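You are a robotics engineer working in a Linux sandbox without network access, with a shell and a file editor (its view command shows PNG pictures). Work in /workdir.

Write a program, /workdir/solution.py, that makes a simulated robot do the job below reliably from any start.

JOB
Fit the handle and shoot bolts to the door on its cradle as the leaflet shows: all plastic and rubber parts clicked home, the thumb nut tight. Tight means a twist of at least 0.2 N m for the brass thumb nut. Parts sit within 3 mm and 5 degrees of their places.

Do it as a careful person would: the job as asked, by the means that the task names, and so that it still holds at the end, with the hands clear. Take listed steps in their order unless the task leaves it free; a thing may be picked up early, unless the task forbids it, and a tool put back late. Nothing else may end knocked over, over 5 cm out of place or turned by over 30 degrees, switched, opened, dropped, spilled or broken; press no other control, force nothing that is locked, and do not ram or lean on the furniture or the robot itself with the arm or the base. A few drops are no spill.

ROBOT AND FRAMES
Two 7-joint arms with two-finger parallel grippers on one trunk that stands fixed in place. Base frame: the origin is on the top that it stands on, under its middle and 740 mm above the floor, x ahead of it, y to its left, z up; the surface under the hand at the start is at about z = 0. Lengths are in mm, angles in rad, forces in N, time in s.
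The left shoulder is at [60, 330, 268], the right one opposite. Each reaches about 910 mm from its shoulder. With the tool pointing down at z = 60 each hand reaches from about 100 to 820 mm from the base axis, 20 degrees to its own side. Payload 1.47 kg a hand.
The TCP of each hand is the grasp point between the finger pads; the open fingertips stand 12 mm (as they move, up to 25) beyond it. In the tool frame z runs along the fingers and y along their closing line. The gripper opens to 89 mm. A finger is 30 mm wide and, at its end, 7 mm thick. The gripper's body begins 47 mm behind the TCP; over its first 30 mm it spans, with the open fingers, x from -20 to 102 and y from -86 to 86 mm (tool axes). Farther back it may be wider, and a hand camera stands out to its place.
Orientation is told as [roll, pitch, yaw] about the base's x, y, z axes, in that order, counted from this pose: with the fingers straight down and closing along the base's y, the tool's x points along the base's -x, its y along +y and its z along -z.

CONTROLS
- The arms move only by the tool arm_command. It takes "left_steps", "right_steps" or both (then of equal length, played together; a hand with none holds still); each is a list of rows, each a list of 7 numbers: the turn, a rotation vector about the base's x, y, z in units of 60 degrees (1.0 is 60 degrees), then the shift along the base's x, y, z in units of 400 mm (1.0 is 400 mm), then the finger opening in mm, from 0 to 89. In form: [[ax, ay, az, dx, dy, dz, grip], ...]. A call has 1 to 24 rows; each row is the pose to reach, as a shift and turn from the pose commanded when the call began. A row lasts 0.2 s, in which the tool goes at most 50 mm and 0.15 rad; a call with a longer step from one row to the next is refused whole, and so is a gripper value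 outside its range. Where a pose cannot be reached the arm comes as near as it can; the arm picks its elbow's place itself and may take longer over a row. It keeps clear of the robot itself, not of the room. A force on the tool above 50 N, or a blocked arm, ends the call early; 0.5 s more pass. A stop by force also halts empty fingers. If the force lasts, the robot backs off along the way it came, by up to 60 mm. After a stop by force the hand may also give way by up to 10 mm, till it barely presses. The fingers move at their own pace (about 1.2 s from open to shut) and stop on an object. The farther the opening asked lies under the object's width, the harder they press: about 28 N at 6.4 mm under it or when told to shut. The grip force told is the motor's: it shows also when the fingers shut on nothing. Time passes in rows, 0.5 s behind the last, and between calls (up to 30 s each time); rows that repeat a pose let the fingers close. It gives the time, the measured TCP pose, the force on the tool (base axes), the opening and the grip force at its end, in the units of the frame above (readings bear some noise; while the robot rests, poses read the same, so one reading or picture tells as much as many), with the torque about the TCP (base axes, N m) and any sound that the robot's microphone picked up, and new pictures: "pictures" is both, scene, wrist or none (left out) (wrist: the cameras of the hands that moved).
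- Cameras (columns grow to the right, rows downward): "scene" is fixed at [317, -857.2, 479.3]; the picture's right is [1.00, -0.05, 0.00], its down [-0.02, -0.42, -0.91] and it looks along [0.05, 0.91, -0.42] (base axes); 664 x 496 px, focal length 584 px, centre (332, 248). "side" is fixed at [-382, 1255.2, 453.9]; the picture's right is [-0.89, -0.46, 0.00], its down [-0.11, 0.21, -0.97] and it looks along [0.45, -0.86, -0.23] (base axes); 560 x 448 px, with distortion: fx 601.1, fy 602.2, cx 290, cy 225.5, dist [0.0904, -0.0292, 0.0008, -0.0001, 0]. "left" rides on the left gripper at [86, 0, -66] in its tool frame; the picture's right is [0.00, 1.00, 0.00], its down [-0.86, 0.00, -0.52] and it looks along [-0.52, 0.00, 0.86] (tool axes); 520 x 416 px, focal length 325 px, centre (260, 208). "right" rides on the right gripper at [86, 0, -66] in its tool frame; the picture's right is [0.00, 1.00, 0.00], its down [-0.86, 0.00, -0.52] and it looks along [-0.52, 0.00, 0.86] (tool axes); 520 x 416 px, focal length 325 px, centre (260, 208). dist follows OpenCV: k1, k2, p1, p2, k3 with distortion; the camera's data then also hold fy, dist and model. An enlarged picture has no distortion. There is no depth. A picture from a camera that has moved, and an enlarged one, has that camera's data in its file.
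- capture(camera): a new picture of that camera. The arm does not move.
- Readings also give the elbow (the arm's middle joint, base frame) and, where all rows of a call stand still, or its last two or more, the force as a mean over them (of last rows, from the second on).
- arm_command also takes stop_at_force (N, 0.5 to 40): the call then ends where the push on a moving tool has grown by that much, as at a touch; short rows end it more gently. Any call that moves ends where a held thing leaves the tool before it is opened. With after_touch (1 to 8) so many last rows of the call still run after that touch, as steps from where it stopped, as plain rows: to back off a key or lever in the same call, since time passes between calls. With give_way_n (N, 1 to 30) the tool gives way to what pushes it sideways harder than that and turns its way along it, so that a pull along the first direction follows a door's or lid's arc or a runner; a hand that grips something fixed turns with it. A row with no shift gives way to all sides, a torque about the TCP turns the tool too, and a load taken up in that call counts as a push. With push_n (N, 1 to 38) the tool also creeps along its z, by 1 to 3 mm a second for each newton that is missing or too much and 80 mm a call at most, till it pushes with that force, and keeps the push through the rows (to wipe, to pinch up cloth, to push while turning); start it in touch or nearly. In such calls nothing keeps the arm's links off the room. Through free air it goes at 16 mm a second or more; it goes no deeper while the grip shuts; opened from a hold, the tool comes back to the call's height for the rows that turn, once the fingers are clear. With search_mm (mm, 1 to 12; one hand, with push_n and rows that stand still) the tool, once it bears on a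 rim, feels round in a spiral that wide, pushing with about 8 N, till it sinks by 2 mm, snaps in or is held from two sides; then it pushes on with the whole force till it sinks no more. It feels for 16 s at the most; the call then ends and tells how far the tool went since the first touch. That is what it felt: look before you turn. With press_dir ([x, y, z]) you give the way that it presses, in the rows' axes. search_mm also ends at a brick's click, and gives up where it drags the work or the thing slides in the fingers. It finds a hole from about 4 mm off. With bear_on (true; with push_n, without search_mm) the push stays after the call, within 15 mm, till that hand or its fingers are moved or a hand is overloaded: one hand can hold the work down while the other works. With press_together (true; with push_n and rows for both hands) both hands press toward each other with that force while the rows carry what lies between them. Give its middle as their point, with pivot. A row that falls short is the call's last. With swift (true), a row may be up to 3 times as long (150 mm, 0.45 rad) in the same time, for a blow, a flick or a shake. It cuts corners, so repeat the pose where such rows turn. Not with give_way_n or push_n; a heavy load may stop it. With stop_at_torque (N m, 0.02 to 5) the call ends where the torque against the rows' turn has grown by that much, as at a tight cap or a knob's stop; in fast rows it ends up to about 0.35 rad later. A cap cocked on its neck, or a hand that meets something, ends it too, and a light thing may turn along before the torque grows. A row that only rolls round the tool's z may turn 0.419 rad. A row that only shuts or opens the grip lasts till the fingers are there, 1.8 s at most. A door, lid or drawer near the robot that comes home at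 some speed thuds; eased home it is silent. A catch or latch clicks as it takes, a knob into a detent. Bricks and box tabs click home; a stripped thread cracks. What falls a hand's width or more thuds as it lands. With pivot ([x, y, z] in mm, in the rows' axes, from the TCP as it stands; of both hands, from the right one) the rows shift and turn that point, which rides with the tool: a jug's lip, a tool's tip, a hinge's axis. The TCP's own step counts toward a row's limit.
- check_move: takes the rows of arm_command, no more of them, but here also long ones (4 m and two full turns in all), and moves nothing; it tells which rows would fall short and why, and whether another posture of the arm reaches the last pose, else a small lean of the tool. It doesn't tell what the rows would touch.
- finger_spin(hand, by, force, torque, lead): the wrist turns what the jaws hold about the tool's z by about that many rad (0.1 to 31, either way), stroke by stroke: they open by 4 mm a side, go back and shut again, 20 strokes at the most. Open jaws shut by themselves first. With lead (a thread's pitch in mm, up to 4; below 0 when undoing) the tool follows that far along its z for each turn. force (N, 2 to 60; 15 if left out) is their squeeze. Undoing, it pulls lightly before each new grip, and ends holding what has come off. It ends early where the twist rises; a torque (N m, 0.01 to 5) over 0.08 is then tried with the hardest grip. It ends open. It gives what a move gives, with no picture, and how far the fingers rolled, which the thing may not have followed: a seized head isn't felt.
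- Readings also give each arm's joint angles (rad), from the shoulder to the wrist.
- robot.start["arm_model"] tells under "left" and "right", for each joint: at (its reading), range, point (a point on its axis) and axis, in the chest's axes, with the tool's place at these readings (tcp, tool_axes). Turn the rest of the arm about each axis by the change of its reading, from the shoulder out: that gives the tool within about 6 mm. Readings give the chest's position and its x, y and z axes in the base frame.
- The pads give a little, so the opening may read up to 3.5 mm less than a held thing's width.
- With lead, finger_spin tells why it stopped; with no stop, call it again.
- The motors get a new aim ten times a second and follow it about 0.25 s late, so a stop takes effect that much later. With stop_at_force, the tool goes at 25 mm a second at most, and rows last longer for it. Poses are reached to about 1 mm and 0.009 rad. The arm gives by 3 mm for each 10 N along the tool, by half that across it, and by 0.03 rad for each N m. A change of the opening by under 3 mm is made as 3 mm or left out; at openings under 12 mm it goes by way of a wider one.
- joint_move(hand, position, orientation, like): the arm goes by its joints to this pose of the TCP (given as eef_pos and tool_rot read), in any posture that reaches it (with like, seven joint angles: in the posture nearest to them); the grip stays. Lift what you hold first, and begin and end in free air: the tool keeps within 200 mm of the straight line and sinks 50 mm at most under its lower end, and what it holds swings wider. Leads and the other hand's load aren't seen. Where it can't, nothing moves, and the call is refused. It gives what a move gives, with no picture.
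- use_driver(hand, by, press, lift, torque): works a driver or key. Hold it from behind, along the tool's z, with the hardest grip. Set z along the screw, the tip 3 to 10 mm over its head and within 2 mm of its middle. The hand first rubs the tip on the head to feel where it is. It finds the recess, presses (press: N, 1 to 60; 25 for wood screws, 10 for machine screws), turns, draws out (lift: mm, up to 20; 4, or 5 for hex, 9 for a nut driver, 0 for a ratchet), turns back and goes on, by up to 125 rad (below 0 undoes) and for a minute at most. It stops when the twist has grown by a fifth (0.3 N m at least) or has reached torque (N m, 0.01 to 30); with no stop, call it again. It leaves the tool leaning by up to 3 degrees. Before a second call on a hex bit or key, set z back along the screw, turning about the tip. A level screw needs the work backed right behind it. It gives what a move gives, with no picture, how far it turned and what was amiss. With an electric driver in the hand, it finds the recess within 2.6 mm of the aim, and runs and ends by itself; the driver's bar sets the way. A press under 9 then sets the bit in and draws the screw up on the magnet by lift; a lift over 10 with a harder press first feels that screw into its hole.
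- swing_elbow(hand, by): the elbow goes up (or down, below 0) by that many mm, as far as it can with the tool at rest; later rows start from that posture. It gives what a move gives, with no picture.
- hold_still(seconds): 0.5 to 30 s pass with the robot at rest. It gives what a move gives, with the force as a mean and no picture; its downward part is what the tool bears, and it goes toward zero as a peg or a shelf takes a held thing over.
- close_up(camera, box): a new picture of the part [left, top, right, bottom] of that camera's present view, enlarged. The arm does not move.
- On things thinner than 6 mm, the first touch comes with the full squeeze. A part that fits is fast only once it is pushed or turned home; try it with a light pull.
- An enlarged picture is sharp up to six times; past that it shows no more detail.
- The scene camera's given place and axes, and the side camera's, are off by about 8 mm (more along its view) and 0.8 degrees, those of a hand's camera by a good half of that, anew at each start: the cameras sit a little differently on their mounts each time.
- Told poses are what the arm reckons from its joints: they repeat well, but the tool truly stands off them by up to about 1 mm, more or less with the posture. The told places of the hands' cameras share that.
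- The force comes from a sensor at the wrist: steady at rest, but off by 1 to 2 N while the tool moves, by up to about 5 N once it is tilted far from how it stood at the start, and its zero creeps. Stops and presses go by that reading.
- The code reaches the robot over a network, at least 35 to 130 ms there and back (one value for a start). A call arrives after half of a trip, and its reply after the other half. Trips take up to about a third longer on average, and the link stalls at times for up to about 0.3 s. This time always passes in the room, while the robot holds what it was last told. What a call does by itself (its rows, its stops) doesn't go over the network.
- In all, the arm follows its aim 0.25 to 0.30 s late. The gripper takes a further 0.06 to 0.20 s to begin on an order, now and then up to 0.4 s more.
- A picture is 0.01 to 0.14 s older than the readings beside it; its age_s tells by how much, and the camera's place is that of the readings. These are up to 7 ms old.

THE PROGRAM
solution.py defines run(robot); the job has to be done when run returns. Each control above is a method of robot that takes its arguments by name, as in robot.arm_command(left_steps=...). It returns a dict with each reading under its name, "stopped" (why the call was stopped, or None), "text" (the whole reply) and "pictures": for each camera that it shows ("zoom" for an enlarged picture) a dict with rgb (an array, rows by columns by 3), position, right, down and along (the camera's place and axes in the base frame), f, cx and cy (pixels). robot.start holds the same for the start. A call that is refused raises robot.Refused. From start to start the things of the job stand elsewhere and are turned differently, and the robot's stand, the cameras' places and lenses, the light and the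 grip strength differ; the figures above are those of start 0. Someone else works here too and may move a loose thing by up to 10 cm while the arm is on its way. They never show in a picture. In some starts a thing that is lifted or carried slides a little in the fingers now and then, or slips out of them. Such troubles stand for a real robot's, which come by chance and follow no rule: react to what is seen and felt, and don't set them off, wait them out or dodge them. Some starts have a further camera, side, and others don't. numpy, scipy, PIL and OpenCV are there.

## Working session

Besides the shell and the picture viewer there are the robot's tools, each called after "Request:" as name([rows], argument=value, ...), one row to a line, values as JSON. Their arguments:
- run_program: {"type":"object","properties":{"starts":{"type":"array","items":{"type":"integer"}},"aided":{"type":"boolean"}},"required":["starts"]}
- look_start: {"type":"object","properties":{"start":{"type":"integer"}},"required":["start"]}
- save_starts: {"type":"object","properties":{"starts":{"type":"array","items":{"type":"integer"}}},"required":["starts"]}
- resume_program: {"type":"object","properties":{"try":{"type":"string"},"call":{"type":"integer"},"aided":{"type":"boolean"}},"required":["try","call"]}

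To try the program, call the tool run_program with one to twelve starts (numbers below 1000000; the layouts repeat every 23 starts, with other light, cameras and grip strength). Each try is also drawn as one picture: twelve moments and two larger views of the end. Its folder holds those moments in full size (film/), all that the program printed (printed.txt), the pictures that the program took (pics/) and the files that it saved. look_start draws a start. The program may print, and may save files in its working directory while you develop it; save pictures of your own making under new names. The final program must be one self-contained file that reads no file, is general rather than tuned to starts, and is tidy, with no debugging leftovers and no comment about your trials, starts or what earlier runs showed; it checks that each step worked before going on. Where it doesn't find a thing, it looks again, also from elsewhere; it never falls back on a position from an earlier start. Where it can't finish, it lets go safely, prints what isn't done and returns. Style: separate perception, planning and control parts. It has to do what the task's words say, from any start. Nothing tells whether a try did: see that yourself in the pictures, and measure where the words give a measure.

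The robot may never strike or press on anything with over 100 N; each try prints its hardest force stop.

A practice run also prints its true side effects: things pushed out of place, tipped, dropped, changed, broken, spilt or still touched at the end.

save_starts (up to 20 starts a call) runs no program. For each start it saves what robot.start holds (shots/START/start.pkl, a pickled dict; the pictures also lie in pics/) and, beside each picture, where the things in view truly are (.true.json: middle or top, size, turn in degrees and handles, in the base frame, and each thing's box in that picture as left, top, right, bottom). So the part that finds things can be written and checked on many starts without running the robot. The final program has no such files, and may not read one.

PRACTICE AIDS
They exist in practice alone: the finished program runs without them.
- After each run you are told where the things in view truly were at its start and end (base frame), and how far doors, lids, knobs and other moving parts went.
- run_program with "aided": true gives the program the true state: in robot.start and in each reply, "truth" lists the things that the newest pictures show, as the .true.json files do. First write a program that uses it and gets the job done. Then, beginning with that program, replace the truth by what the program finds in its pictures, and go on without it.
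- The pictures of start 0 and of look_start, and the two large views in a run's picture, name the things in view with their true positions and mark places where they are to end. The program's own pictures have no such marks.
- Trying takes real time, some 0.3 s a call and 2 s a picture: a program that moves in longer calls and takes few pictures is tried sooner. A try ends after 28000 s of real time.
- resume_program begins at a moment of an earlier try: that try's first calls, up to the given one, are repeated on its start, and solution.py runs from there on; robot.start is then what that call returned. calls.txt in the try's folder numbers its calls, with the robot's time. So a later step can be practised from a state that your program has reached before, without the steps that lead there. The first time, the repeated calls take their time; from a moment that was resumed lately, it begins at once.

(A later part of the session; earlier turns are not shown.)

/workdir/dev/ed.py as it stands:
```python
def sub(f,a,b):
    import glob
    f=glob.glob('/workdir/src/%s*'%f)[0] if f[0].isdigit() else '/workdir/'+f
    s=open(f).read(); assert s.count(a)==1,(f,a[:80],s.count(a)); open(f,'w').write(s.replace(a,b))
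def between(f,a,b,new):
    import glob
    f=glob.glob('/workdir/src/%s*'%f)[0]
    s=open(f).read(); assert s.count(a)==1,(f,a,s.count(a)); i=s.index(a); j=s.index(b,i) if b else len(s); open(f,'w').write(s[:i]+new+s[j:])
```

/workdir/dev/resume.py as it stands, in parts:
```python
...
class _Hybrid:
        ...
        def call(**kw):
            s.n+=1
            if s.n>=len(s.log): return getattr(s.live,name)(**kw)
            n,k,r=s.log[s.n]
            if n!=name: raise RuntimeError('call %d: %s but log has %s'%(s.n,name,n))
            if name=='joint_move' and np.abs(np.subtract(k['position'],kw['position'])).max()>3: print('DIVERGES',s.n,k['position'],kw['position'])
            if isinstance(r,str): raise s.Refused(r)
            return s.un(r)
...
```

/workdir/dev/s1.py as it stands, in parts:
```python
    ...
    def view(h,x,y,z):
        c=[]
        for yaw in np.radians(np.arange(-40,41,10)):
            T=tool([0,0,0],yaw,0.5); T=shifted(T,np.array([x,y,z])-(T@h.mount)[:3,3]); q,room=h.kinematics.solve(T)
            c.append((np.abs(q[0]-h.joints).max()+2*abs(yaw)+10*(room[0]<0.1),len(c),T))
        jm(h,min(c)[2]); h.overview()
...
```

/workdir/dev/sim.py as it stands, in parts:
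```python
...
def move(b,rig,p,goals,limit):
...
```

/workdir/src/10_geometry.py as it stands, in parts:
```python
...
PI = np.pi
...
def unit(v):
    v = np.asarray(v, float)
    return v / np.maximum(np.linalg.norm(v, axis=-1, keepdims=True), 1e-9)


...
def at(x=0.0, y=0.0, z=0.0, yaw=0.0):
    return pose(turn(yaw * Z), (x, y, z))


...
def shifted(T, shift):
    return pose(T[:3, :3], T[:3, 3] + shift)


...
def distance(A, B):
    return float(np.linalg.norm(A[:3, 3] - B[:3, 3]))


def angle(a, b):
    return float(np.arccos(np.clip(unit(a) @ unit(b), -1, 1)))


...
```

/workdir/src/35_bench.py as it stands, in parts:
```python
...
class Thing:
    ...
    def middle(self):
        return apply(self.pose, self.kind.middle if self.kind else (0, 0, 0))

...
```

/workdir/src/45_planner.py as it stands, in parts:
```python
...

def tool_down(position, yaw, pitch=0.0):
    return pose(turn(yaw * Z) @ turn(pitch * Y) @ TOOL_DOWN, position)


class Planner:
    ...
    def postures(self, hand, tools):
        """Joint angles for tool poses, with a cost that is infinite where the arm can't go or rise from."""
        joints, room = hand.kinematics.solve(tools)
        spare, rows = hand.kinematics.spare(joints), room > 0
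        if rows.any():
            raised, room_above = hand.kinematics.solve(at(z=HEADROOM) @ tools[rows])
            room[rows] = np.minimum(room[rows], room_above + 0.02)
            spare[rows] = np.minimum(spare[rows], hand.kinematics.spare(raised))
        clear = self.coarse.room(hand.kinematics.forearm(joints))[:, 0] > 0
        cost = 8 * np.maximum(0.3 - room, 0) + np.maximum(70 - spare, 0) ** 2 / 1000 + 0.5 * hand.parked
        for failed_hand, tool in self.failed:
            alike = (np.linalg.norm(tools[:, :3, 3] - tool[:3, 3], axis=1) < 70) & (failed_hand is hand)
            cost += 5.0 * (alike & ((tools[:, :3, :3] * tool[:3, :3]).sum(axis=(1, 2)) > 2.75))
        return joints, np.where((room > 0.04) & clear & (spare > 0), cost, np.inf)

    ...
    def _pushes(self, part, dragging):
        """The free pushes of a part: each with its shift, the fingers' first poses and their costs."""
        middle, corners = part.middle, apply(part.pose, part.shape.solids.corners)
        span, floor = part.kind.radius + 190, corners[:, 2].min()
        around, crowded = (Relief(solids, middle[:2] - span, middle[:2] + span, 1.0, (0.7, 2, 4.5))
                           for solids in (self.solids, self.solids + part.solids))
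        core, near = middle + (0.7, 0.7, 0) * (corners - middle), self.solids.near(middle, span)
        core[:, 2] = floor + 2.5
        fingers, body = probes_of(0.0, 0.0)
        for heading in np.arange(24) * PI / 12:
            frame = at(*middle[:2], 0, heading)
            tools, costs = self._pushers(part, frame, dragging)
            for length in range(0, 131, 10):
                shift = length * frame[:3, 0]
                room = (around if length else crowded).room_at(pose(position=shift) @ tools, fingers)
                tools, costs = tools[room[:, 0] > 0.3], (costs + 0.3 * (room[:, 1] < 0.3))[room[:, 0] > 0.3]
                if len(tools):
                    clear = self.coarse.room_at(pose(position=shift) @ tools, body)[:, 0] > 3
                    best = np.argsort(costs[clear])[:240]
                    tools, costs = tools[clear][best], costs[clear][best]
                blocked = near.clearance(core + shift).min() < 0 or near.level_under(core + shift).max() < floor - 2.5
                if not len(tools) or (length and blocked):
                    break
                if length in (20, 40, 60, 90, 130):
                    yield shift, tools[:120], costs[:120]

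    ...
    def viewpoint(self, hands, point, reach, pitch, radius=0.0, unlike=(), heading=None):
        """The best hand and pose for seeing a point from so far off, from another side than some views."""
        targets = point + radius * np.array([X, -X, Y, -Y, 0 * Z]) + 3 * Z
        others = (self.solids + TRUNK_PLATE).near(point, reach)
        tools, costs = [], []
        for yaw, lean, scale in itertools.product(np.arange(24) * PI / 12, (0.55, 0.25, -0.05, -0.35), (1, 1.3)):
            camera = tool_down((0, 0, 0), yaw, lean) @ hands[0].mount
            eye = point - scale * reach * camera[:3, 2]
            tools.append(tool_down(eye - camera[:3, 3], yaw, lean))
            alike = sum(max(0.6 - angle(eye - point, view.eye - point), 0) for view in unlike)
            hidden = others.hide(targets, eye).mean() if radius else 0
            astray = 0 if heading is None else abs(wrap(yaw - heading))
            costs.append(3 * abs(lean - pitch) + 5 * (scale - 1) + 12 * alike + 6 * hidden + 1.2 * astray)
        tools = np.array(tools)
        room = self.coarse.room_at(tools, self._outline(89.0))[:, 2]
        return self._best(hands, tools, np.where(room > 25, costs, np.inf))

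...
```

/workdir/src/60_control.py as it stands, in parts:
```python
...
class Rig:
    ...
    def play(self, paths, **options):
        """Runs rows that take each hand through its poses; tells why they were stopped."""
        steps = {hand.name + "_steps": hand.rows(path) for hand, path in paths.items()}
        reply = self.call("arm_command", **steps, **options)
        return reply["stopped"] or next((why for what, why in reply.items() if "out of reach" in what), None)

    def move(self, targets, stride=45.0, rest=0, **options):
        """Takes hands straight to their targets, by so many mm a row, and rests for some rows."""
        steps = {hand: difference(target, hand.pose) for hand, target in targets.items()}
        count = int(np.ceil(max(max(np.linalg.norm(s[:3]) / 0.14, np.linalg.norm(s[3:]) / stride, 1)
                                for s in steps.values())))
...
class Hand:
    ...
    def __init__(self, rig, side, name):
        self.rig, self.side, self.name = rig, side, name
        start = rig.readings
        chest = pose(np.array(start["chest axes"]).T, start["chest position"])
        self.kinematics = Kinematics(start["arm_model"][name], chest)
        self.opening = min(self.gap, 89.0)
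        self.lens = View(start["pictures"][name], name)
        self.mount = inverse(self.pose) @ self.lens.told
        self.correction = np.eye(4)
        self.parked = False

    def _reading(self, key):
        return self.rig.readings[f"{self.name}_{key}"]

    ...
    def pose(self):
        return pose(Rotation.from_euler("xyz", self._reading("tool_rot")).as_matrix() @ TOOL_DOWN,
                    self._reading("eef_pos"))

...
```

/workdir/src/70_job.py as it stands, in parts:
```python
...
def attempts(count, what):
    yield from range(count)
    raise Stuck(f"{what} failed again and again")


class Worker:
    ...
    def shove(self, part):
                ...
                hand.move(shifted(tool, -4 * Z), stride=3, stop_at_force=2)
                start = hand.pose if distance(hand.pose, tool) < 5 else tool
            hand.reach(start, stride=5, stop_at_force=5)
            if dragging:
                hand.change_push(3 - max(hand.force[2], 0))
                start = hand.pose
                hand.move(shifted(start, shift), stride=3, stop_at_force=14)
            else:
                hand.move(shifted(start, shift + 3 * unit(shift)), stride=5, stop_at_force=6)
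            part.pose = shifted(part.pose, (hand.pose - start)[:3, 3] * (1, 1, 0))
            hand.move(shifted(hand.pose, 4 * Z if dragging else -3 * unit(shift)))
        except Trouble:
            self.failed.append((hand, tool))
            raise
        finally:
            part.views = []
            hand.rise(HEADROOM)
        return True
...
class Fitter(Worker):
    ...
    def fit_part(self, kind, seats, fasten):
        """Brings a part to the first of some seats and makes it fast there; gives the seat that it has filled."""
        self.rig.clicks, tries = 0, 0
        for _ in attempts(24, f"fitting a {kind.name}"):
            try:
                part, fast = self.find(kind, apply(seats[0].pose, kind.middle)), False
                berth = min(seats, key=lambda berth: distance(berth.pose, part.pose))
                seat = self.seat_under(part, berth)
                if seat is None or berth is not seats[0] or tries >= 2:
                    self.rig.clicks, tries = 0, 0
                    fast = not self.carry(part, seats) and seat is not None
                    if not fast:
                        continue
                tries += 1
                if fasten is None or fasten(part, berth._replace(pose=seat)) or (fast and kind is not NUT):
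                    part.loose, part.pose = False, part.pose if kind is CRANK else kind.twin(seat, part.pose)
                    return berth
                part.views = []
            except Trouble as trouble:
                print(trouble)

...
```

```bash
cd /workdir && python dev/v.py 39 37 1140 1215 2 | cut -c1-260; echo ......; python dev/v.py 39 37 1355 1450 2 | cut -c1-260
```

```text
#657 t1140.8 arm_c  r 259.5,23.8,175.3 0.004,0.002,-2.07 F0.3,0.8,0.1 g36.4/0
  > fit Fit([261.1 22.8 65.9 y1.7 t0.1] s0.40 n200) f201 share (0.67) misfit 0.2
  seat shift [-0.32 -1.74  0.  ]
  > fit Fit([261.0 22.8 84.6 y-0.1 t0.1] s0.84 n172) f202 share (0.89) misfit 0.4
1141 the thumb nut resists 0.32 N m, -0.4 mm above its seat
1141 done: tighten the thumb nut
1141 == fit_parts buffer (B[320.4 -125.0 64.0 y-0.1 t0.0] B[321.0 175.0 64.0 y-0.1 t0.0]) 
1141 == inspect buffer@[63.7 -58.5 7.9 y86.4 t90.0]
#659 t1144.4 joint  r 92.7,-77.9,109.2 0.002,0.55,-0.527 F0.3,0.8,0.2 g36.4/0
  > pose_from_one Fit([64.3 -57.6 7.8 y86.5 t89.9] s0.92 n199) f203 share (0.99) misfit 1.1
  < journey (inf None None) 0.5s
1144 == make_room buffer@[64.3 -57.6 7.8 y86.5 t89.9] (B[320.4 -125.0 64.0 y-0.1 t0.0] B[321.0 175.0 64.0 y-0.1 t0.0])
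1144 == inspect buffer@[64.3 -57.6 7.8 y86.5 t89.9]
#661 t1146.2 joint  r 93.2,-76.6,109.4 0.002,0.55,-0.52 F0.3,0.7,0.1 g36.4/0
  > pose_from_one Fit([64.4 -57.7 7.8 y86.5 t89.9] s0.90 n198) f204 share (0.99) misfit 0.2
#663 t1147.6 arm_c  r 93.9,-77.6,139.2 0.002,0.548,-0.52 F0.3,0.8,0.2 g36.4/0
#664 t1151.9 joint  r 112.8,-71.2,132.3 -0.002,-0.352,2.882 F0.3,0.7,0.2 g36.4/0
#665 t1152.7 arm_c  r 112.7,-71.7,102.0 0.004,-0.344,2.88 F0.4,0.8,0.3 g36.4/0
  > pose_from_two Fit([64.4 -59.0 9.1 y86.1 t90.7] s0.65 n422) f205 f206 share (0.46 0.99) misfit 1.9
  < journey (inf None None) 0.4s
1153 == make_room buffer@[64.4 -57.7 7.8 y86.5 t89.9] (B[320.4 -125.0 64.0 y-0.1 t0.0] B[321.0 175.0 64.0 y-0.1 t0.0])
1153 == shove buffer@[64.4 -57.7 7.8 y86.5 t89.9]
1153   < shove (left [35.6 -75.7 30.1 y-60.0 t154.8] [77.9, 45.0, 0.0] False) 6.9s
#667 t1162.6 joint  r 387.0,-175.3,184.9 0.11,-0.253,1.669 F0.3,0.7,0.0 g36.4/0
#668 t1165.0 joint  r 461.5,-508.7,257.6 0.113,-0.112,0.522 F0.3,0.6,-0.2 g36.4/0
#669 t1166.8 joint  r 168.9,-824.2,330.0 0.0,-0.004,-0.785 F0.6,1.0,0.0 g36.4/0
#670 t1169.6 joint  l 512.8,491.6,263.2 -0.142,-0.056,-1.089 F0.2,0.5,0.6 g0.0/23
#671 t1171.5 joint  l 426.5,73.8,204.8 -0.174,-0.234,-2.58 F0.3,0.4,0.5 g0.0/23
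#672 t1173.3 joint  l 34.8,-74.7,150.6 0.0,-0.436,2.089 F0.0,0.4,0.6 g0.0/23
#673 t1175.2 arm_c  l 37.0,-77.1,84.6 -0.002,-0.443,2.101 F0.7,0.2,0.5 g0.0/23
#674 t1178.1 arm_c {saf: 5} l 35.2,-75.8,29.9 0.004,-0.44,2.089 F0.7,0.3,0.6 g0.0/22
#675 t1180.0 arm_c {saf: 6} l 55.5,-63.2,31.0 0.004,-0.438,2.091 F0.6,0.3,0.7 g0.0/22 STOP 7 (left hand): F
#676 t1180.8 arm_c  l 53.2,-65.1,30.8 0.004,-0.438,2.089 F0.2,0.3,0.6 g0.0/22
#677 t1181.8 arm_c  l 53.0,-65.0,86.1 0.004,-0.436,2.089 F0.5,0.0,0.4 g0.0/23
1182 == inspect buffer@[517.1 -562.5 6.4 y74.4 t50.0]
#678 t1182.8 arm_c  l 52.5,-65.5,115.7 0.004,-0.436,2.089 F0.2,0.4,1.0 g0.0/22
#679 t1183.6 arm_c  l 52.9,-69.9,115.5 0.004,-0.438,2.089 F0.5,0.1,0.4 g0.0/22
#680 t1185.6 joint  l 428.0,76.2,180.3 -0.169,-0.241,-2.616 F0.6,0.6,0.5 g0.0/23
#681 t1187.6 joint  l 509.4,507.7,252.1 -0.14,-0.049,-1.059 F0.2,0.5,0.4 g0.0/23
#682 t1189.4 joint  l 168.9,824.9,330.8 -0.002,0.0,0.524 F0.3,0.7,0.5 g0.0/23
#683 t1192.3 joint  r 502.7,-523.7,176.9 0.0,0.552,1.829 F0.5,0.5,0.3 g36.4/0
#684 t1193.3 arm_c  r 503.3,-523.2,111.3 -0.003,0.546,1.836 F0.6,0.8,0.1 g36.4/0
  > pose_from_one Fit([513.9 -562.6 16.2 y-92.1 t135.0] s0.41 n218) f207 share (0.43) misfit 29.2
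#686 t1199.5 joint  r 512.9,-536.1,146.4 0.002,-0.051,-1.567 F0.3,0.6,0.2 g36.4/0
#687 t1200.3 arm_c  r 513.7,-536.9,116.4 -0.005,-0.051,-1.576 F0.4,0.7,0.3 g36.4/0
  > pose_from_two Fit([517.9 -562.9 0.8 y-92.2 t25.5] s0.31 n449) f208 f209 share (0.41 0.10) misfit 24.1
  scan 0.5s: ?bush 0.17 [336,198,63] t0; ?bush 0.19 [334,13,25] t90; ?bush 0.19 [334,41,25] t90; ?bush 0.19 [572,338,13] t90; ?bush 0.21 [383,233,13] t90; ?washer 0.29 [556,-137,2] t0; buffer 1.00 [79,-45,8] t90; ?buffer 0.18 [263,-562,10] t50; buffer 0.22 [70
1200   < inspect False 2.0s
#693 t1204.8 joint  r 535.6,-167.3,265.2 0.291,-0.011,-2.304 F0.6,0.6,0.1 g36.4/0
#694 t1207.4 joint  r 308.0,66.1,418.8 -0.002,0.551,3.142 F0.7,0.8,0.0 g36.4/0
  scan 0.9s: ?bush 0.17 [336,198,63] t0; ?bush 0.19 [334,13,25] t90; ?bush 0.19 [334,41,25] t90; ?bush 0.19 [572,338,13] t90; ?bush 0.21 [383,233,13] t90; ?washer 0.29 [556,-137,2] t0; buffer 1.00 [79,-45,8] t90; ?buffer 0.18 [263,-562,10] t50; buffer 0.22 [70
1207 == inspect buffer@[707.1 -562.9 7.8 y88.8 t90.0]
#699 t1209.9 arm_c  r 272.1,8.4,418.3 -0.004,0.553,-3.139 F0.3,1.0,0.0 g36.4/0
#700 t1212.3 joint  r 570.6,-144.6,340.2 0.016,0.539,2.756 F0.5,0.9,0.1 g36.4/0
#701 t1214.7 joint  r 674.2,-533.6,235.5 0.0,0.55,2.356 F0.7,0.7,0.1 g36.4/0
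......
#816 t1355.3 joint  r 409.3,-185.2,200.9 0.115,-0.224,1.822 F0.7,0.7,0.0 g0.0/22
#817 t1357.1 joint  r 460.5,-524.9,263.6 0.113,-0.079,0.588 F0.8,0.8,-0.3 g0.0/23
#818 t1358.9 joint  r 168.1,-824.7,330.1 -0.002,0.002,-0.791 F0.8,1.0,0.3 g0.0/23
#819 t1360.5 arm_c  r 171.4,-825.6,329.7 0.0,0.0,-0.782 F0.8,0.9,0.1 g0.0/23
#820 t1362.4 joint  l 507.8,500.5,261.1 -0.181,-0.007,-1.246 F0.4,0.5,0.6 g0.0/22
#821 t1365.0 joint  l 437.8,96.2,203.5 -0.248,-0.239,-2.876 F0.6,0.6,0.6 g0.0/22
#822 t1367.7 joint  l 71.1,-69.9,150.6 -0.005,-0.526,1.606 F0.8,0.7,0.7 g0.0/23
#823 t1368.5 arm_c  l 70.4,-44.6,150.4 0.005,-0.517,1.6 F0.5,0.7,0.8 g0.0/22
#824 t1369.5 arm_c  l 70.9,-44.0,85.2 0.004,-0.529,1.602 F0.6,1.0,1.0 g0.0/22
#825 t1370.9 arm_c  l 70.5,-43.8,85.9 0.004,-0.527,1.602 F0.8,0.7,0.7 g31.0/0
  > fit Fit([75.2 -41.6 7.8 y-86.8 t90.0] s0.45 n195) f234 share (0.57) misfit 1.7
#827 t1372.8 arm_c {saf: 5} l 70.5,-44.7,63.3 0.003,-0.525,1.611 F0.9,0.6,0.4 g31.0/0  {'left hand out of reach, approached as far as the arm can': "row 6 (row 6: the arm would meet the robot's body; short by 5.0 mm and 0.0 rad)"}
1373 == recover left
#828 t1373.7 arm_c  l 70.5,-44.2,93.3 0.003,-0.525,1.611 F0.7,0.6,1.6 g31.0/0
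1374 the fingers met something on their way to the buffer
1374 == inspect buffer@[75.3 -40.3 7.8 y91.9 t90.0]
#829 t1374.9 arm_c  l 70.3,-45.0,158.3 0.003,-0.524,1.611 F0.5,0.6,0.6 g31.0/0
#830 t1375.7 arm_c  l 72.1,-69.7,157.5 0.004,-0.527,1.611 F0.8,0.5,0.7 g31.0/0
#831 t1379.2 joint  l 108.3,-50.7,174.3 0.0,0.553,-0.265 F0.5,0.6,0.6 g31.0/0
#832 t1380.2 arm_c  l 108.6,-51.4,110.2 0.002,0.546,-0.258 F0.5,0.2,0.6 g31.0/0
  > pose_from_one Fit([76.0 -39.5 7.8 y91.9 t90.1] s0.87 n212) f235 share (0.90) misfit 1.1
#834 t1381.4 arm_c  l 108.2,-50.9,140.0 0.002,0.545,-0.258 F0.4,0.7,0.4 g31.0/0
#835 t1382.2 arm_c  l 111.4,-67.3,140.3 0.003,0.546,-0.258 F0.4,0.4,0.4 g31.0/0
#836 t1386.4 joint  l 118.0,-67.9,102.6 -0.003,-0.352,2.616 F0.7,0.4,0.8 g31.0/0
  > pose_from_two Fit([75.9 -39.5 8.0 y92.3 t89.0] s0.68 n424) f236 f237 share (0.90 0.76) misfit 0.5
  < journey (24.64 Grip(l [71.2 -45.3 29.5 y-88.1 t150.0] w24/35 room0.8 hold[-4.0, 6.0, 5.0]) Grip(l [442.0 -40.0 30.5 y180.0 t180.0] w24/33 room4.9 hold[-4.0, 6.0, 5.0] -> [436.0 -45.0 8.9 y-153.4 t90.0])) 8.2s
1386 == make_room buffer@[76.0 -39.5 7.8 y91.9 t90.1] (B[321.0 175.0 64.0 y-0.1 t0.0])
1386 == shove buffer@[76.0 -39.5 7.8 y91.9 t90.1]
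1386   < shove (left [49.7 -62.4 30.0 y-60.0 t142.2] [52.0, 30.0, 0.0] False) 6.2s
#838 t1401.4 arm_c  l 118.7,-67.7,131.6 -0.003,-0.351,2.614 F0.2,0.7,0.7 g31.0/0
#839 t1402.8 joint  l 49.4,-62.5,195.4 -0.002,-0.661,2.094 F0.3,0.4,0.5 g31.0/0
#840 t1404.0 arm_c  l 50.0,-61.9,84.4 -0.002,-0.665,2.096 F0.2,0.7,0.0 g31.0/0
#841 t1405.4 arm_c  l 50.1,-61.7,84.5 0.006,-0.658,2.093 F0.5,0.3,0.5 g0.0/22
#842 t1407.2 arm_c {saf: 5} l 49.6,-62.3,58.8 0.006,-0.658,2.093 F0.5,0.3,0.7 g0.0/23  {'left hand out of reach, approached as far as the arm can': "row 6 (row 6: the arm would meet the robot's body; short by 4.0 mm and 0.0 rad)"}
#843 t1408.0 arm_c  l 50.2,-61.8,84.7 0.002,-0.656,2.096 F0.4,0.4,0.4 g0.0/23
#844 t1409.1 arm_c  l 50.6,-61.1,139.8 0.0,-0.656,2.096 F0.0,0.4,0.4 g0.0/23
1409 the left hand did not get there: row 6 (row 6: the arm would meet the robot's body; short by 4.0 mm and 0.0 rad)
1409 == inspect buffer@[76.0 -39.5 7.8 y91.9 t90.1]
#845 t1410.0 arm_c  l 50.2,-61.7,169.4 0.0,-0.656,2.096 F0.4,0.5,0.3 g0.0/23
#846 t1410.8 arm_c  l 50.5,-69.7,169.2 0.0,-0.658,2.096 F0.5,0.5,0.3 g0.0/22
#847 t1412.3 joint  l 119.1,-66.8,102.2 -0.002,-0.352,2.616 F0.4,0.5,0.2 g0.0/23
  > pose_from_one Fit([75.2 -39.6 7.8 y91.5 t89.8] s0.78 n226) f238 share (0.78) misfit 0.9
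#849 t1414.9 joint  l 122.2,-9.8,164.9 0.002,-0.052,-2.62 F0.3,0.4,0.4 g0.0/23
  > pose_from_two Fit([75.6 -39.9 8.3 y91.6 t89.8] s0.80 n470) f239 f240 share (0.80 0.90) misfit 0.7
  < journey (24.87 Grip(l [70.4 -45.4 29.6 y-88.6 t150.0] w24/31 room0.8 hold[-4.0, 6.0, 5.0]) Grip(l [442.0 -40.0 30.5 y180.0 t180.0] w24/33 room4.9 hold[-4.0, 6.0, 5.0] -> [436.0 -45.0 8.9 y-153.4 t90.0])) 8.2s
#851 t1426.0 joint  l 70.3,-45.1,194.6 0.005,-0.524,1.599 F0.5,0.7,0.4 g0.0/23
#852 t1427.2 arm_c  l 70.7,-45.4,84.3 0.004,-0.524,1.592 F0.4,0.5,0.9 g0.0/22
#853 t1428.6 arm_c  l 70.6,-45.1,84.2 0.004,-0.524,1.592 F0.8,0.5,0.6 g31.0/0
  > fit Fit([75.1 -38.8 7.8 y-88.0 t89.8] s0.70 n199) f241 share (0.82) misfit 0.8
#855 t1430.3 arm_c {saf: 5} l 70.7,-45.5,63.1 0.005,-0.524,1.592 F0.6,0.8,0.9 g31.0/0  {'left hand out of reach, approached as far as the arm can': "row 5 (row 5: the arm would meet the robot's body; short by 4.0 mm and 0.0 rad)"}
1430 == recover left
#856 t1431.1 arm_c  l 70.3,-44.6,93.5 0.005,-0.522,1.592 F0.8,0.8,0.7 g31.0/0
1431 the fingers met something on their way to the buffer
1431 == inspect buffer@[75.2 -39.6 7.8 y91.5 t89.8]
#857 t1432.3 arm_c  l 70.5,-45.2,159.0 0.004,-0.52,1.592 F0.7,0.6,0.5 g31.0/0
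#858 t1433.1 arm_c  l 71.2,-70.3,157.8 0.005,-0.524,1.592 F0.5,0.5,0.5 g31.0/0
#859 t1436.6 joint  l 108.2,-49.8,175.1 0.002,0.55,-0.26 F0.3,0.7,0.5 g31.0/0
#860 t1437.7 arm_c  l 108.7,-50.9,109.8 0.002,0.55,-0.26 F0.5,0.6,0.8 g31.0/0
  > pose_from_one Fit([75.9 -39.4 7.8 y91.9 t90.0] s0.87 n216) f242 share (0.89) misfit 0.8
#862 t1438.9 arm_c  l 110.6,-66.4,109.6 0.004,0.55,-0.26 F0.3,0.7,0.7 g31.0/0
#863 t1443.1 joint  l 117.7,-67.0,132.2 0.002,-0.349,2.614 F0.1,0.6,0.4 g31.0/0
#864 t1443.9 arm_c  l 119.1,-66.9,102.5 -0.007,-0.353,2.625 F0.2,0.4,0.5 g31.0/0
  > pose_from_two Fit([75.9 -39.5 8.2 y91.7 t90.6] s0.70 n453) f243 f244 share (0.88 0.75) misfit 0.4
  < journey (29.56 Grip(l [71.1 -45.2 29.6 y-88.1 t150.0] w24/35 room0.8 hold[-4.0, 6.0, 5.0]) Grip(l [442.0 -40.0 30.5 y180.0 t180.0] w24/33 room4.9 hold[-4.0, 6.0, 5.0] -> [436.0 -45.0 8.9 y-153.4 t90.0])) 18.5s
```

```bash
cd /workdir && python dev/v.py 39 37 1518 1545 2 | cut -c1-200; echo ......; python dev/v.py 39 37 1659 1680 2 | cut -c1-200;  echo ......; python dev/v.py 39 37 2101 2125 2 | cut -c1-200; grep -n "BUFFER" -A12 src/20_shapes.py | sed -n 1,70p
```

```text
#896 t1543.6 arm_c  l 119.5,-66.9,132.1 0.0,-0.349,2.619 F0.4,-0.1,0.8 g34.9/0
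......
#967 t1668.1 arm_c  l 117.5,-66.7,132.5 -0.001,-0.351,2.615 F0.4,0.5,0.6 g31.0/0
#968 t1672.6 joint  l 74.2,-45.6,209.6 0.004,0.698,-0.78 F0.6,0.6,0.5 g31.0/0
#969 t1673.8 arm_c  l 73.8,-46.1,99.8 -0.004,0.705,-0.792 F0.2,0.6,0.4 g31.0/0
#970 t1675.2 arm_c  l 73.7,-45.8,99.6 -0.004,0.705,-0.792 F0.3,0.7,0.6 g0.0/23
#971 t1680.0 arm_c {saf: 2} l 74.2,-45.4,43.5 0.004,0.698,-0.781 F0.3,0.9,0.6 g0.0/23 STOP 20 (left hand): F
......
11:BUFFER_BOSSES = [(46, -150), (46, 150)]
12-GUIDE_STANDS = [(-30, 54), (-90, 54), (-90, 0), (-90, -54)]
13:BUFFER_STANDS = [(-30, 0), (-30, -54)]
14-WASHER_PEG = (90, 54)
15-RACK_ROWS = (-23, 23)
16-
17-
18-def cradle_shape():
19-    def tab(thickness, low, high):
20-        wedge = Shape(3.0).prism([(0, 0), (thickness, 0), (thickness, high), (0, low)], -9, 9)
21-        return Shape().join(wedge, pose(np.c_[X, Z, -Y]))
22-
23-    corner, nest = tab(6.7, 5, 10), tab(5.7, 5.7, 10)
24-    s = Shape(5.0).box(-74.8, 74.8, -199.7, 199.7, 0, CRADLE_FLOOR, "top")
25-    for k in (-1, 1):
--
55:    for x, y in BUFFER_BOSSES:
56-        s.box(x - 9, x + 9, y - 9, y + 9, 2, 12, "top sides").circle(3.5, 12, x, y)
57-    for y in (-100, -35, 35, 100):
58-        s.circle(2, 2.2, 47, y)
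59-    s.box(SPINDLE_X - 20, SPINDLE_X + 20, -20, 20, 2, 6, "top")
60-    s.spacing = 1.5
61-    return s.circle(9, 6, SPINDLE_X, 0)
62-
63-
64-def board_shape():
65-    s = Shape(6.0).box(-120, 120, -80, 80, 0, BOARD_TOP, "top")
66-    s.spacing = 1.2
67-    for x, y in GUIDE_STANDS:
--
69:    for x, y in BUFFER_STANDS:
70-        s.circle(3.7, BOARD_TOP, x, y)
71-    s.circle(9.2, BOARD_TOP, 30, 54)
72-    return s.cylinder(6, BOARD_TOP, 21, *WASHER_PEG, "", 8).cylinder(2.6, 21, 31, *WASHER_PEG, "", 8)
73-
74-
75-def rack_shape():
76-    s = Shape(4.0).box(-105, 105, -44.2, 44.2, 0, 7, "top")
77-    for x in (-60, 60):
78-        s.box(x - 4, x + 4, -42.3, 42.3, 7, RACK_TOP, "top")
79-    return s
80-
81-
--
254:BUFFER = Kind("buffer", 2, buffer_shape(), BLACK, 0, [(90, 90), (180, 90), (0, 0), (50, 90), (135, 90)],
255-              [Pinch((0, 0, 7.5), X, 16, 0, 7.5), Pinch((0, 0, -3), X, 7, 0, 2.8), Pinch((0, 0, 5), Z, 24, 3, 3, X)])
256:SMALL_KINDS = [CRANK, GUIDE, CLIP, NUT, BUSH, WASHER, BUFFER]
257-LONG_KINDS = [HANDLE, BOLT]
258-THIN_KINDS = [WASHER, BOLT]
259-KINDS = SMALL_KINDS + LONG_KINDS
260-DOOR, CRADLE, BOARD = door_shape(), cradle_shape(), board_shape()
261-RACK, STOCKED_RACK, LEAFLET, OTHER_KIT = rack_shape(), stocked_rack_shape(), leaflet_shape(), other_kit_shape()
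262-TRUNK_PLATE = Shape().box(0, 76, -28, 28, 85, 120).solids  # the fingers can reach under it
263-
264-
265-def fingertip(gap):
266-    """How far the fingertips stand beyond the TCP at this opening."""
267-    return np.sqrt(55.0 ** 2 - (gap / 2 - 9) ** 2) - 29.3
268-
```

```bash
cd /workdir && cat src/20_shapes.py | sed -n 1,305p
```

```text
# ======================================================================================
# Shapes of the things
# ======================================================================================
# The cradle, the door and the kit board have x across the bench and z = 0 at their feet.
# A part has z = 0 at the face on which it is seated, with z up as it is fitted.

SPINDLE_X = -15.0
CRADLE_FLOOR, CRADLE_TOP, BOARD_TOP, RACK_TOP = 12.0, 52.0, 14.0, 17.0
BOSS_TOP = 18.2
GUIDE_BOSSES = [(SPINDLE_X - 20 * side, side * y) for side in (1, -1) for y in (70, 140)]
BUFFER_BOSSES = [(46, -150), (46, 150)]
GUIDE_STANDS = [(-30, 54), (-90, 54), (-90, 0), (-90, -54)]
BUFFER_STANDS = [(-30, 0), (-30, -54)]
WASHER_PEG = (90, 54)
RACK_ROWS = (-23, 23)


def cradle_shape():
    def tab(thickness, low, high):
        wedge = Shape(3.0).prism([(0, 0), (thickness, 0), (thickness, high), (0, low)], -9, 9)
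        return Shape().join(wedge, pose(np.c_[X, Z, -Y]))

    corner, nest = tab(6.7, 5, 10), tab(5.7, 5.7, 10)
    s = Shape(5.0).box(-74.8, 74.8, -199.7, 199.7, 0, CRADLE_FLOOR, "top")
    for k in (-1, 1):
        s.box(-74.8, 74.8, 160 * k, 194.8 * k, CRADLE_FLOOR, CRADLE_TOP)
        for j in (-1, 1):
            s.cylinder(6.6, CRADLE_FLOOR, 13.2, 57 * j, 75 * k, "top", 8)
            s.cylinder(5.5, 13.2, 17.5, 57 * j, 75 * k, "", 6)
            s.join(corner, at(65.6 * j, 169.7 * k, CRADLE_TOP, (j - 1) * PI / 2))
            s.join(corner, at(56 * j, 180.6 * k, CRADLE_TOP, k * PI / 2))
        for y in (0, -62):
            s.join(nest, at(SPINDLE_X + 9.4 * k, y, CRADLE_FLOOR, (k - 1) * PI / 2))
    s.join(nest, at(SPINDLE_X, 12.3, CRADLE_FLOOR, PI / 2))
    s.join(nest, at(SPINDLE_X, -80.3, CRADLE_FLOOR, -PI / 2))
    s.spacing = 2.0
    return s.outline(rectangle(52.6, 65.8, -28, 28), CRADLE_FLOOR + 0.1)


def door_shape():
    s = Shape(6.0).box(-65, 65, -180, 180, 0, 2, "foot")
    for k in (-1, 1):
        notch = SPINDLE_X - 20 * k
        s.box(65 * k, 63.3 * k, -180, 180, 0, 26, "").line((65 * k, -180, 26), (65 * k, 180, 26))
        for x0, x1, top in ((-65, notch - 7, 26), (notch - 7, notch + 7, BOSS_TOP), (notch + 7, 65, 26)):
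            s.box(x0, x1, 180 * k, 178.3 * k, 0, top, "").line((x0, 180 * k, top), (x1, 180 * k, top))
        for j in (-1, 1):
            s.line((notch + 7 * j, 179.3 * k, BOSS_TOP), (notch + 7 * j, 179.3 * k, 26))
            s.line((65 * j, 180 * k, 0), (65 * j, 180 * k, 26))
        s.box(65, 73, 78 * k, 122 * k, 0, 10, "")
    s.spacing = 3.0
    for x, y in GUIDE_BOSSES:
        s.box(x - 21, x + 21, y - 8, y + 8, 2, BOSS_TOP, "top sides")
        s.circle(2.55, BOSS_TOP, x - 13, y).circle(2.55, BOSS_TOP, x + 13, y)
    for x, y in BUFFER_BOSSES:
        s.box(x - 9, x + 9, y - 9, y + 9, 2, 12, "top sides").circle(3.5, 12, x, y)
    for y in (-100, -35, 35, 100):
        s.circle(2, 2.2, 47, y)
    s.box(SPINDLE_X - 20, SPINDLE_X + 20, -20, 20, 2, 6, "top")
    s.spacing = 1.5
    return s.circle(9, 6, SPINDLE_X, 0)


def board_shape():
    s = Shape(6.0).box(-120, 120, -80, 80, 0, BOARD_TOP, "top")
    s.spacing = 1.2
    for x, y in GUIDE_STANDS:
        s.circle(2.8, BOARD_TOP, x - 13, y).circle(2.8, BOARD_TOP, x + 13, y)
    for x, y in BUFFER_STANDS:
        s.circle(3.7, BOARD_TOP, x, y)
    s.circle(9.2, BOARD_TOP, 30, 54)
    return s.cylinder(6, BOARD_TOP, 21, *WASHER_PEG, "", 8).cylinder(2.6, 21, 31, *WASHER_PEG, "", 8)


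def rack_shape():
    s = Shape(4.0).box(-105, 105, -44.2, 44.2, 0, 7, "top")
    for x in (-60, 60):
        s.box(x - 4, x + 4, -42.3, 42.3, 7, RACK_TOP, "top")
    return s


def stocked_rack_shape():
    """The rack with the shoot bolts on it."""
    s = rack_shape()
    for y in RACK_ROWS:
        s.box(-101.5, 101.5, y - 6, y + 6, RACK_TOP, RACK_TOP + 3.8, "top")
    return s


def leaflet_shape():
    face = Shape(6.0).outline(rectangle(0, 297, -210, 210), 0)
    stand = Shape().prism([(0, 0), (200, 0), (148.5, 257.2)], -210, 210, "")
    return Shape().join(face, pose(turn(-PI / 3 * Y))).join(stand, pose(np.c_[X, Z, -Y]))


def other_kit_shape():
    """The kit board of the next work place."""
    return Shape(4.0).box(-108, 108, -116, 116, 0, 30, "top")


def other_kit_room():
    """That board, with the room that the things on and behind it take."""
    s = other_kit_shape().box(-95, 95, -100, 0, 0, 64).box(-100, 100, 0, 116, 0, 108)
    return s.box(-115, 125, 116, 700, 0, 80).solids


def next_bench_room():
    """The room that the things on the bench to the right take, with y counted from the cradle."""
    return Shape().box(140, 760, -1500, -610, 0, 85).box(280, 760, -1500, -710, 0, 165).solids


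def unexplored_room():
    """The room that things may take on a bench not yet seen."""
    return Shape().box(-150, 900, -1250, 1250, 0, 165).box(520, 900, -1250, 1250, 0, 265).solids


def robot_room():
    """The arms' columns, the trunk and the wall behind the bench."""
    s = Shape().cylinder(48, 0, 110).box(-120, 0, -28, 28, 0, 120).box(752, 940, -1250, 1250, 0, 900)
    s.box(-150, 14, -22, 22, 0, 250).box(-200, -22, -22, 22, 0, 620)
    for y in (-330, 330):
        s.cylinder(66, 0, 16, 60, y).cylinder(50, 16, 300, 60, y).box(-60, 60, y - 30, y + 30, 0, 70)
    return s.solids


def handle_shape():
    s = Shape(2.0).box(-11.9, 79.8, -8.9, 8.9, 0, 9.5).cylinder(8, 9.5, 37, edges="sides")
    s.spacing = 1.3
    s.cylinder(17.1, 37, 39.7, edges="top").cylinder(6, 39.7, 52, edges="foot sides")
    s.box(-4, 4, -4, 4, 52, 68, "top sides").cylinder(3, 68, 85, edges="sides")
    return s.cone(3, 85, 2, 86, edges="top")


def bush_shape():
    s = Shape(1.0).cylinder(13, 0.3, 7.7).circle(6.25, 7.7)
    return s.cylinder(9, -5, 0.3, edges="foot sides").circle(6.25, -5)


def crank_shape():
    plate = [(-27, -7), (-10, -13), (10, -13), (27, -7), (27, 7), (10, 13), (-10, 13), (-27, 7)]
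    s = Shape(1.2).prism(plate, 0, 4).box(-9, 9, -9, 9, 4, 16)
    s.outline(rectangle(-4.25, 4.25, -4.25, 4.25), 16).outline(rectangle(-4.25, 4.25, -4.25, 4.25), 0)
    for x in (-20, 20):
        s.cylinder(3, 4, 15.5, x, 0, "sides", 12).cone(3, 15.5, 2, 16.5, x, 0, "top sides", 12)
    return s


def bolt_shape():
    s = Shape(3.0).prism([(-7, -6), (188, -6), (196, -3), (196, 3), (188, 6), (-7, 6)], 0, 3.8)
    s.spacing = 0.6
    return s.circle(3.35, 3.8).circle(3.35, 0)


def clip_shape():
    return Shape(0.7).cylinder(7, 0, 9.8).cone(7, 9.8, 4.5, 11.6, edges="").circle(3, 0)


def guide_shape():
    s = Shape(1.0).box(-18.8, 18.8, -6.8, 6.8, 4.5, 12.8, "top sides")
    s.line((-7, -6.8, 4.5), (7, -6.8, 4.5)).line((-7, 6.8, 4.5), (7, 6.8, 4.5))
    for k in (-1, 1):
        s.box(6.9 * k, 19 * k, -7, 7, 0, 4.5, "foot sides")
        s.cylinder(2.5, -6, 0, 13 * k, 0, "sides", 12).cone(1.5, -7, 2.5, -6, 13 * k, 0, "foot sides", 12)
    return s


def washer_shape():
    return Shape(0.8).cylinder(11, 0.3, 2.7).circle(3.4, 2.7).circle(3.4, 0.3)


def nut_shape():
    return Shape(1.0).cylinder(12.4, 3.3, 12.6).circle(3.25, 12.6).cylinder(7, 0, 3.3, edges="foot").circle(3.25, 0)


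def buffer_shape():
    s = Shape(0.8).cylinder(7.95, 0, 15).cone(7.95, 15, 5.95, 17, edges="top sides")
    return s.cylinder(3.5, -5.7, 0, edges="sides").cone(2.55, -7, 3.5, -5.7, edges="foot sides")


Pinch = namedtuple("Pinch", "middle axis width half_length half_height up cost", defaults=[Z, 0.0])
Pinch.__doc__ = "Two opposite faces that the fingers can close on."
Colour = namedtuple("Colour", "contrast low high")
Colour.__doc__ = "How a part stands out from its ground, and its range, in redness, yellowness and lightness."

RED = Colour((1.3, 0, 0), (0.42, -0.3, -2), (2, 0.7, 2))
BLUE = Colour((-1, -1, 0), (-2, -2, -2), (-0.08, -0.22, 2))
BRASS = Colour((-1.8, 1.8, 0), (-0.15, 0.36, -2), (0.42, 2, 2))
BLACK = Colour((-0.5, -0.5, -1), (-0.2, -0.25, -3), (0.22, 0.22, -0.1))
PALE = Colour((-1.3, -1.3, 0.9), (-0.15, -0.2, -0.45), (0.17, 0.2, 3))
DARK = Colour((0, 0, 0), (-0.3, -0.35, -3), (0.1, 0.1, 1))


class Kind:
    """A sort of part. folds tells how often it repeats about its z (0 if it is round).

    rests lists how it can lie, the usual way first: the direction that then points down,
    in degrees from its -z and round its z.
    """

    def __init__(self, name, count, shape, colour, folds, rests, pinches, reversible=False):
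        self.name, self.count, self.shape, self.colour = name, count, shape, colour
        self.folds, self.pinches = folds, pinches
        corners = shape.solids.corners
        self.middle = (corners.min(axis=0) + corners.max(axis=0)) / 2
        self.radius = float(np.linalg.norm(corners - self.middle, axis=1).max())
        self.tolerance = 2.3 + 0.02 * self.radius  # how well the pictures tell the place of its far ends
        self.rests = [self.lying(*np.radians(rest)) for rest in rests]
        self.twins = [at(yaw=2 * PI * k / (folds or 24)) for k in range(folds or 24)]
        self.faces = [np.eye(4)] + reversible * [pose(turn(PI * X), 2 * self.middle[2] * Z)]

    def lying(self, tilt, azimuth):
        """The pose of the part on a level ground, with its middle over the origin."""
        down = (np.sin(tilt) * np.cos(azimuth), np.sin(tilt) * np.sin(azimuth), -np.cos(tilt))
        return self.grounded(align(down, -Z))

    def grounded(self, R):
        """The same for a part that is turned by R."""
        return pose(R, -np.r_[(R @ self.middle)[:2], (self.shape.solids.corners @ R[2]).min()])

    def spun(self, T, step):
        """A pose, turned about the vertical through the origin in every way that looks different."""
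        folds = self.folds if abs(T[2, 2]) > 0.999 else 1
        return [at(yaw=a) @ T for a in np.arange(0, 2 * PI / folds - 1e-6, step)] if folds else [T]

    def twin(self, T, like):
        """Of the poses that come to the same as T, the one turned most like another."""
        twins = [T @ face @ twin for face in self.faces for twin in self.twins]
        T = max(twins, key=lambda twin: (twin[:3, :3] * like[:3, :3]).sum())
        return T if self.folds else pose(align(like[:3, 2], T[:3, 2]) @ like[:3, :3], T[:3, 3])

    def misfit(self, T, seat):
        """How far any point of the part is from its place."""
        corners = self.shape.solids.corners
        return float(np.linalg.norm(apply(self.twin(T, seat), corners) - apply(seat, corners), axis=1).max())


HANDLE = Kind("handle", 1, handle_shape(), PALE, 1, [(0, 0), (78, 90), (78, -90), (82, 180), (135, 0)],
              [Pinch((0, 0, 60), X, 8, 4, 8), Pinch((0, 0, 60), Y, 8, 4, 8, cost=1.5)])
BUSH = Kind("bush", 1, bush_shape(), PALE, 0, [(0, 0), (90, 90), (53, 90), (180, 90)],
            [Pinch((0, 0, 4), X, 26, 0, 3.7), Pinch((0, 0, 1.35), Z, 12.7, 6, 6, X)])
CRANK = Kind("crank", 1, crank_shape(), BRASS, 2, [(0, 0), (108, 90), (110, 0), (180, 0)],
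             [Pinch((0, 0, 10), Y, 18, 9, 6), Pinch((0, 0, 2), Y, 26, 10, 2), Pinch((0, 0, 2), X, 54, 7, 2),
              Pinch((0, 0, 9.7), X, 46, 0, 5.7)])
BOLT = Kind("shoot bolt", 2, bolt_shape(), DARK, 1, [(0, 0)],
            [Pinch((62, 0, 1.9), turn(a * X) @ Y, 12, 5, 1.9, turn(a * X) @ Z) for a in (0, 0.14, -0.14)], True)
CLIP = Kind("clip", 2, clip_shape(), RED, 0, [(0, 0), (90, 90), (180, 90)],
            [Pinch((0, 0, 5), X, 14, 0, 4.8), Pinch((0, 0, 5.8), Z, 11.6, 4, 4, X)])
GUIDE = Kind("bolt guide", 4, guide_shape(), BLUE, 2, [(90, 90), (180, 0), (0, 0), (90, 0), (50, 90)],
             [Pinch((0, 0, 8.6), Y, 13.8, 12, 4.2), Pinch((0, 0, 6.4), X, 38, 6.8, 6.4),
              Pinch((13, 0, 2.9), Z, 19.8, 3, 2, Y)])
WASHER = Kind("washer", 1, washer_shape(), PALE, 0, [(0, 0)], [Pinch((0, 0, 1.5), X, 22, 0, 1.2)], True)
NUT = Kind("thumb nut", 1, nut_shape(), BRASS, 0, [(0, 0), (90, 90), (180, 90)],
           [Pinch((0, 0, 8), X, 24.8, 0, 4.6), Pinch((0, 0, 6.3), Z, 12.6, 5, 5, X)])
BUFFER = Kind("buffer", 2, buffer_shape(), BLACK, 0, [(90, 90), (180, 90), (0, 0), (50, 90), (135, 90)],
              [Pinch((0, 0, 7.5), X, 16, 0, 7.5), Pinch((0, 0, -3), X, 7, 0, 2.8), Pinch((0, 0, 5), Z, 24, 3, 3, X)])
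SMALL_KINDS = [CRANK, GUIDE, CLIP, NUT, BUSH, WASHER, BUFFER]
LONG_KINDS = [HANDLE, BOLT]
THIN_KINDS = [WASHER, BOLT]
KINDS = SMALL_KINDS + LONG_KINDS
DOOR, CRADLE, BOARD = door_shape(), cradle_shape(), board_shape()
RACK, STOCKED_RACK, LEAFLET, OTHER_KIT = rack_shape(), stocked_rack_shape(), leaflet_shape(), other_kit_shape()
TRUNK_PLATE = Shape().box(0, 76, -28, 28, 85, 120).solids  # the fingers can reach under it


def fingertip(gap):
    """How far the fingertips stand beyond the TCP at this opening."""
    return np.sqrt(55.0 ** 2 - (gap / 2 - 9) ** 2) - 29.3


def finger_boxes(gap, sweep=0.0):
    """The fingers, then their links, as boxes in the tool frame; sweep adds what opening them covers."""
    tip, boxes = fingertip(gap), []
    for half_width, y0, y1, z0, z1 in ((13, 0, 7, -1.1, 0), (15, 0, 7, -3, -1.1), (16, 0, 7, -39, -3),
                                       (8, 7, 13.5, -40, -9), (15, 2, 19, -66, -39), (7, 19, 35, -70, -47),
                                       (7, 35, 51, -84, -60)):
        for k in (-1, 1):
            sides = sorted((k * (gap / 2 + y0), k * (gap / 2 + y1 + sweep / 2)))
            boxes.append((-half_width, half_width, *sides, tip + z0, tip + z1))
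    return boxes


HAND_BOXES = [(-21, 31, -50, 50, -80, -47), (-37, 37, -50, 50, -160, -80), (-52, -37, -17, 17, -122, -80),
              (73, 95, -13, 13, -92, -65), (95, 110, -13, 13, -98, -76), (37, 73, -5, 5, -122, -92),
              (-45, 45, -50, 50, -260, -160)]


def box_probes(boxes, spacing):
    """Points along the edges of boxes in the tool frame, and on the faces that go first."""
    probes = []
    for limits in boxes:
        axes = [np.linspace(low, high, int(np.ceil((high - low) / spacing)) + 1)
                for low, high in zip(limits[::2], limits[1::2])]
        points = np.stack(np.meshgrid(*axes), axis=-1).reshape(-1, 3)
        outermost = (points == limits[::2]) | (points == limits[1::2])
        probes.append(points[(outermost.sum(axis=1) > 1) | (points[:, 2] == limits[5])])
    return np.vstack(probes)


def finger_solids(gap):
    s = Shape()
    for limits in finger_boxes(gap):
        s.box(*limits, edges="")
    return s.solids
```

```bash
cd /workdir/dev && cat > e46.py <<'EOF'
from ed import *
sub('70','''                hand.move(shifted(start, shift + 3 * unit(shift)), stride=5, stop_at_force=6)
''','''                for _ in range(3):  # a part that sticks for a moment is pushed on
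                    if not hand.move(shifted(start, shift + 3 * unit(shift)), stride=5, stop_at_force=6):
                        break
''')
sub('70','attempts(24, f"fitting','attempts(40, f"fitting')
sub('60','''        reply = self.call("arm_command", **steps, **options)
        return reply["stopped"] or next((why for what, why in reply.items() if "out of reach" in what), None)
''','''        reply = self.call("arm_command", **steps, **options)
        short = {what: why for what, why in reply.items() if "out of reach" in what}
        for hand, path in paths.items():
            if any(hand.name in what for what in short) and distance(hand.pose, path[-1]) > 8:
                hand.beyond.append(path[-1])
        return reply["stopped"] or next(iter(short.values()), None)
''')
sub('60','''        self.parked = False

    def _reading''','''        self.parked = False
        self.beyond = []  # poses that the arm would not go to

    def _reading''')
sub('45','''        for failed_hand, tool in self.failed:
            alike = (np.linalg.norm(tools[:, :3, 3] - tool[:3, 3], axis=1) < 70) & (failed_hand is hand)
            cost += 5.0 * (alike & ((tools[:, :3, :3] * tool[:3, :3]).sum(axis=(1, 2)) > 2.75))
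''','''        cost += 5.0 * sum(alike(tools, tool, 70, 0.5) for failed_hand, tool in self.failed if failed_hand is hand)
        for tool in hand.beyond:
            clear &= ~alike(tools, tool, 25, 0.25)
''')
sub('45','''def tool_down(position''','''def alike(poses, T, span, turned):
    """Which of some poses lie within so many mm and rad of another."""
    near = np.linalg.norm(poses[:, :3, 3] - T[:3, 3], axis=1) < span
    return near & ((poses[:, :3, :3] * T[:3, :3]).sum(axis=(1, 2)) > 1 + 2 * np.cos(turned))


def tool_down(position''')
sub('45','''            alike = sum(max(0.6 - angle(eye - point, view.eye - point), 0) for view in unlike)
''','''            same = sum(max(0.6 - angle(eye - point, view.eye - point), 0) for view in unlike)
''')
sub('45','12 * alike + 6','12 * same + 6')
sub('45','''        for heading in np.arange(24) * PI / 12:
            frame = at(*middle[:2], 0, heading)
''','''        headings, axis = np.arange(24) * PI / 12, part.pose[:3, 2]
        if dragging and not part.kind.folds and abs(axis[2]) < 0.5:  # dragged across its axis, it would only roll
            headings = np.arctan2(axis[1], axis[0]) + np.array([0, PI])
        for heading in headings:
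            frame = at(*middle[:2], 0, heading)
''')
EOF
PYTHONPATH=. python e46.py && cd .. && grep -n "alike" src/*.py && grep -h "out of reach" runs/03[0-9]_*/out.txt | sed 's/.*{/{/' | sed 's/[0-9.]\+/N/g' | sort | uniq -c | sort -rn | head
```

```text
src/45_planner.py:89:def alike(poses, T, span, turned):
src/45_planner.py:126:        cost += 5.0 * sum(alike(tools, tool, 70, 0.5) for failed_hand, tool in self.failed if failed_hand is hand)
src/45_planner.py:128:            clear &= ~alike(tools, tool, 25, 0.25)
     15 {'left hand out of reach, approached as far as the arm can': "row N (row N: the arm would meet the robot's body; short by N mm and N rad)"}
      2 {'left hand out of reach, approached as far as the arm can': 'row N (row N: the arm would meet the other arm; short by N mm and N rad)'}
      2 {'left hand out of reach, approached as far as the arm can': "row N (row N: the arm would meet the robot's body; short by N mm and N rad)", 'head pan, tilt': [-N, N]}
      1 {'right hand out of reach, approached as far as the arm can': 'row N (row N: the arm would meet the other arm; short by N mm and N rad)'}
```

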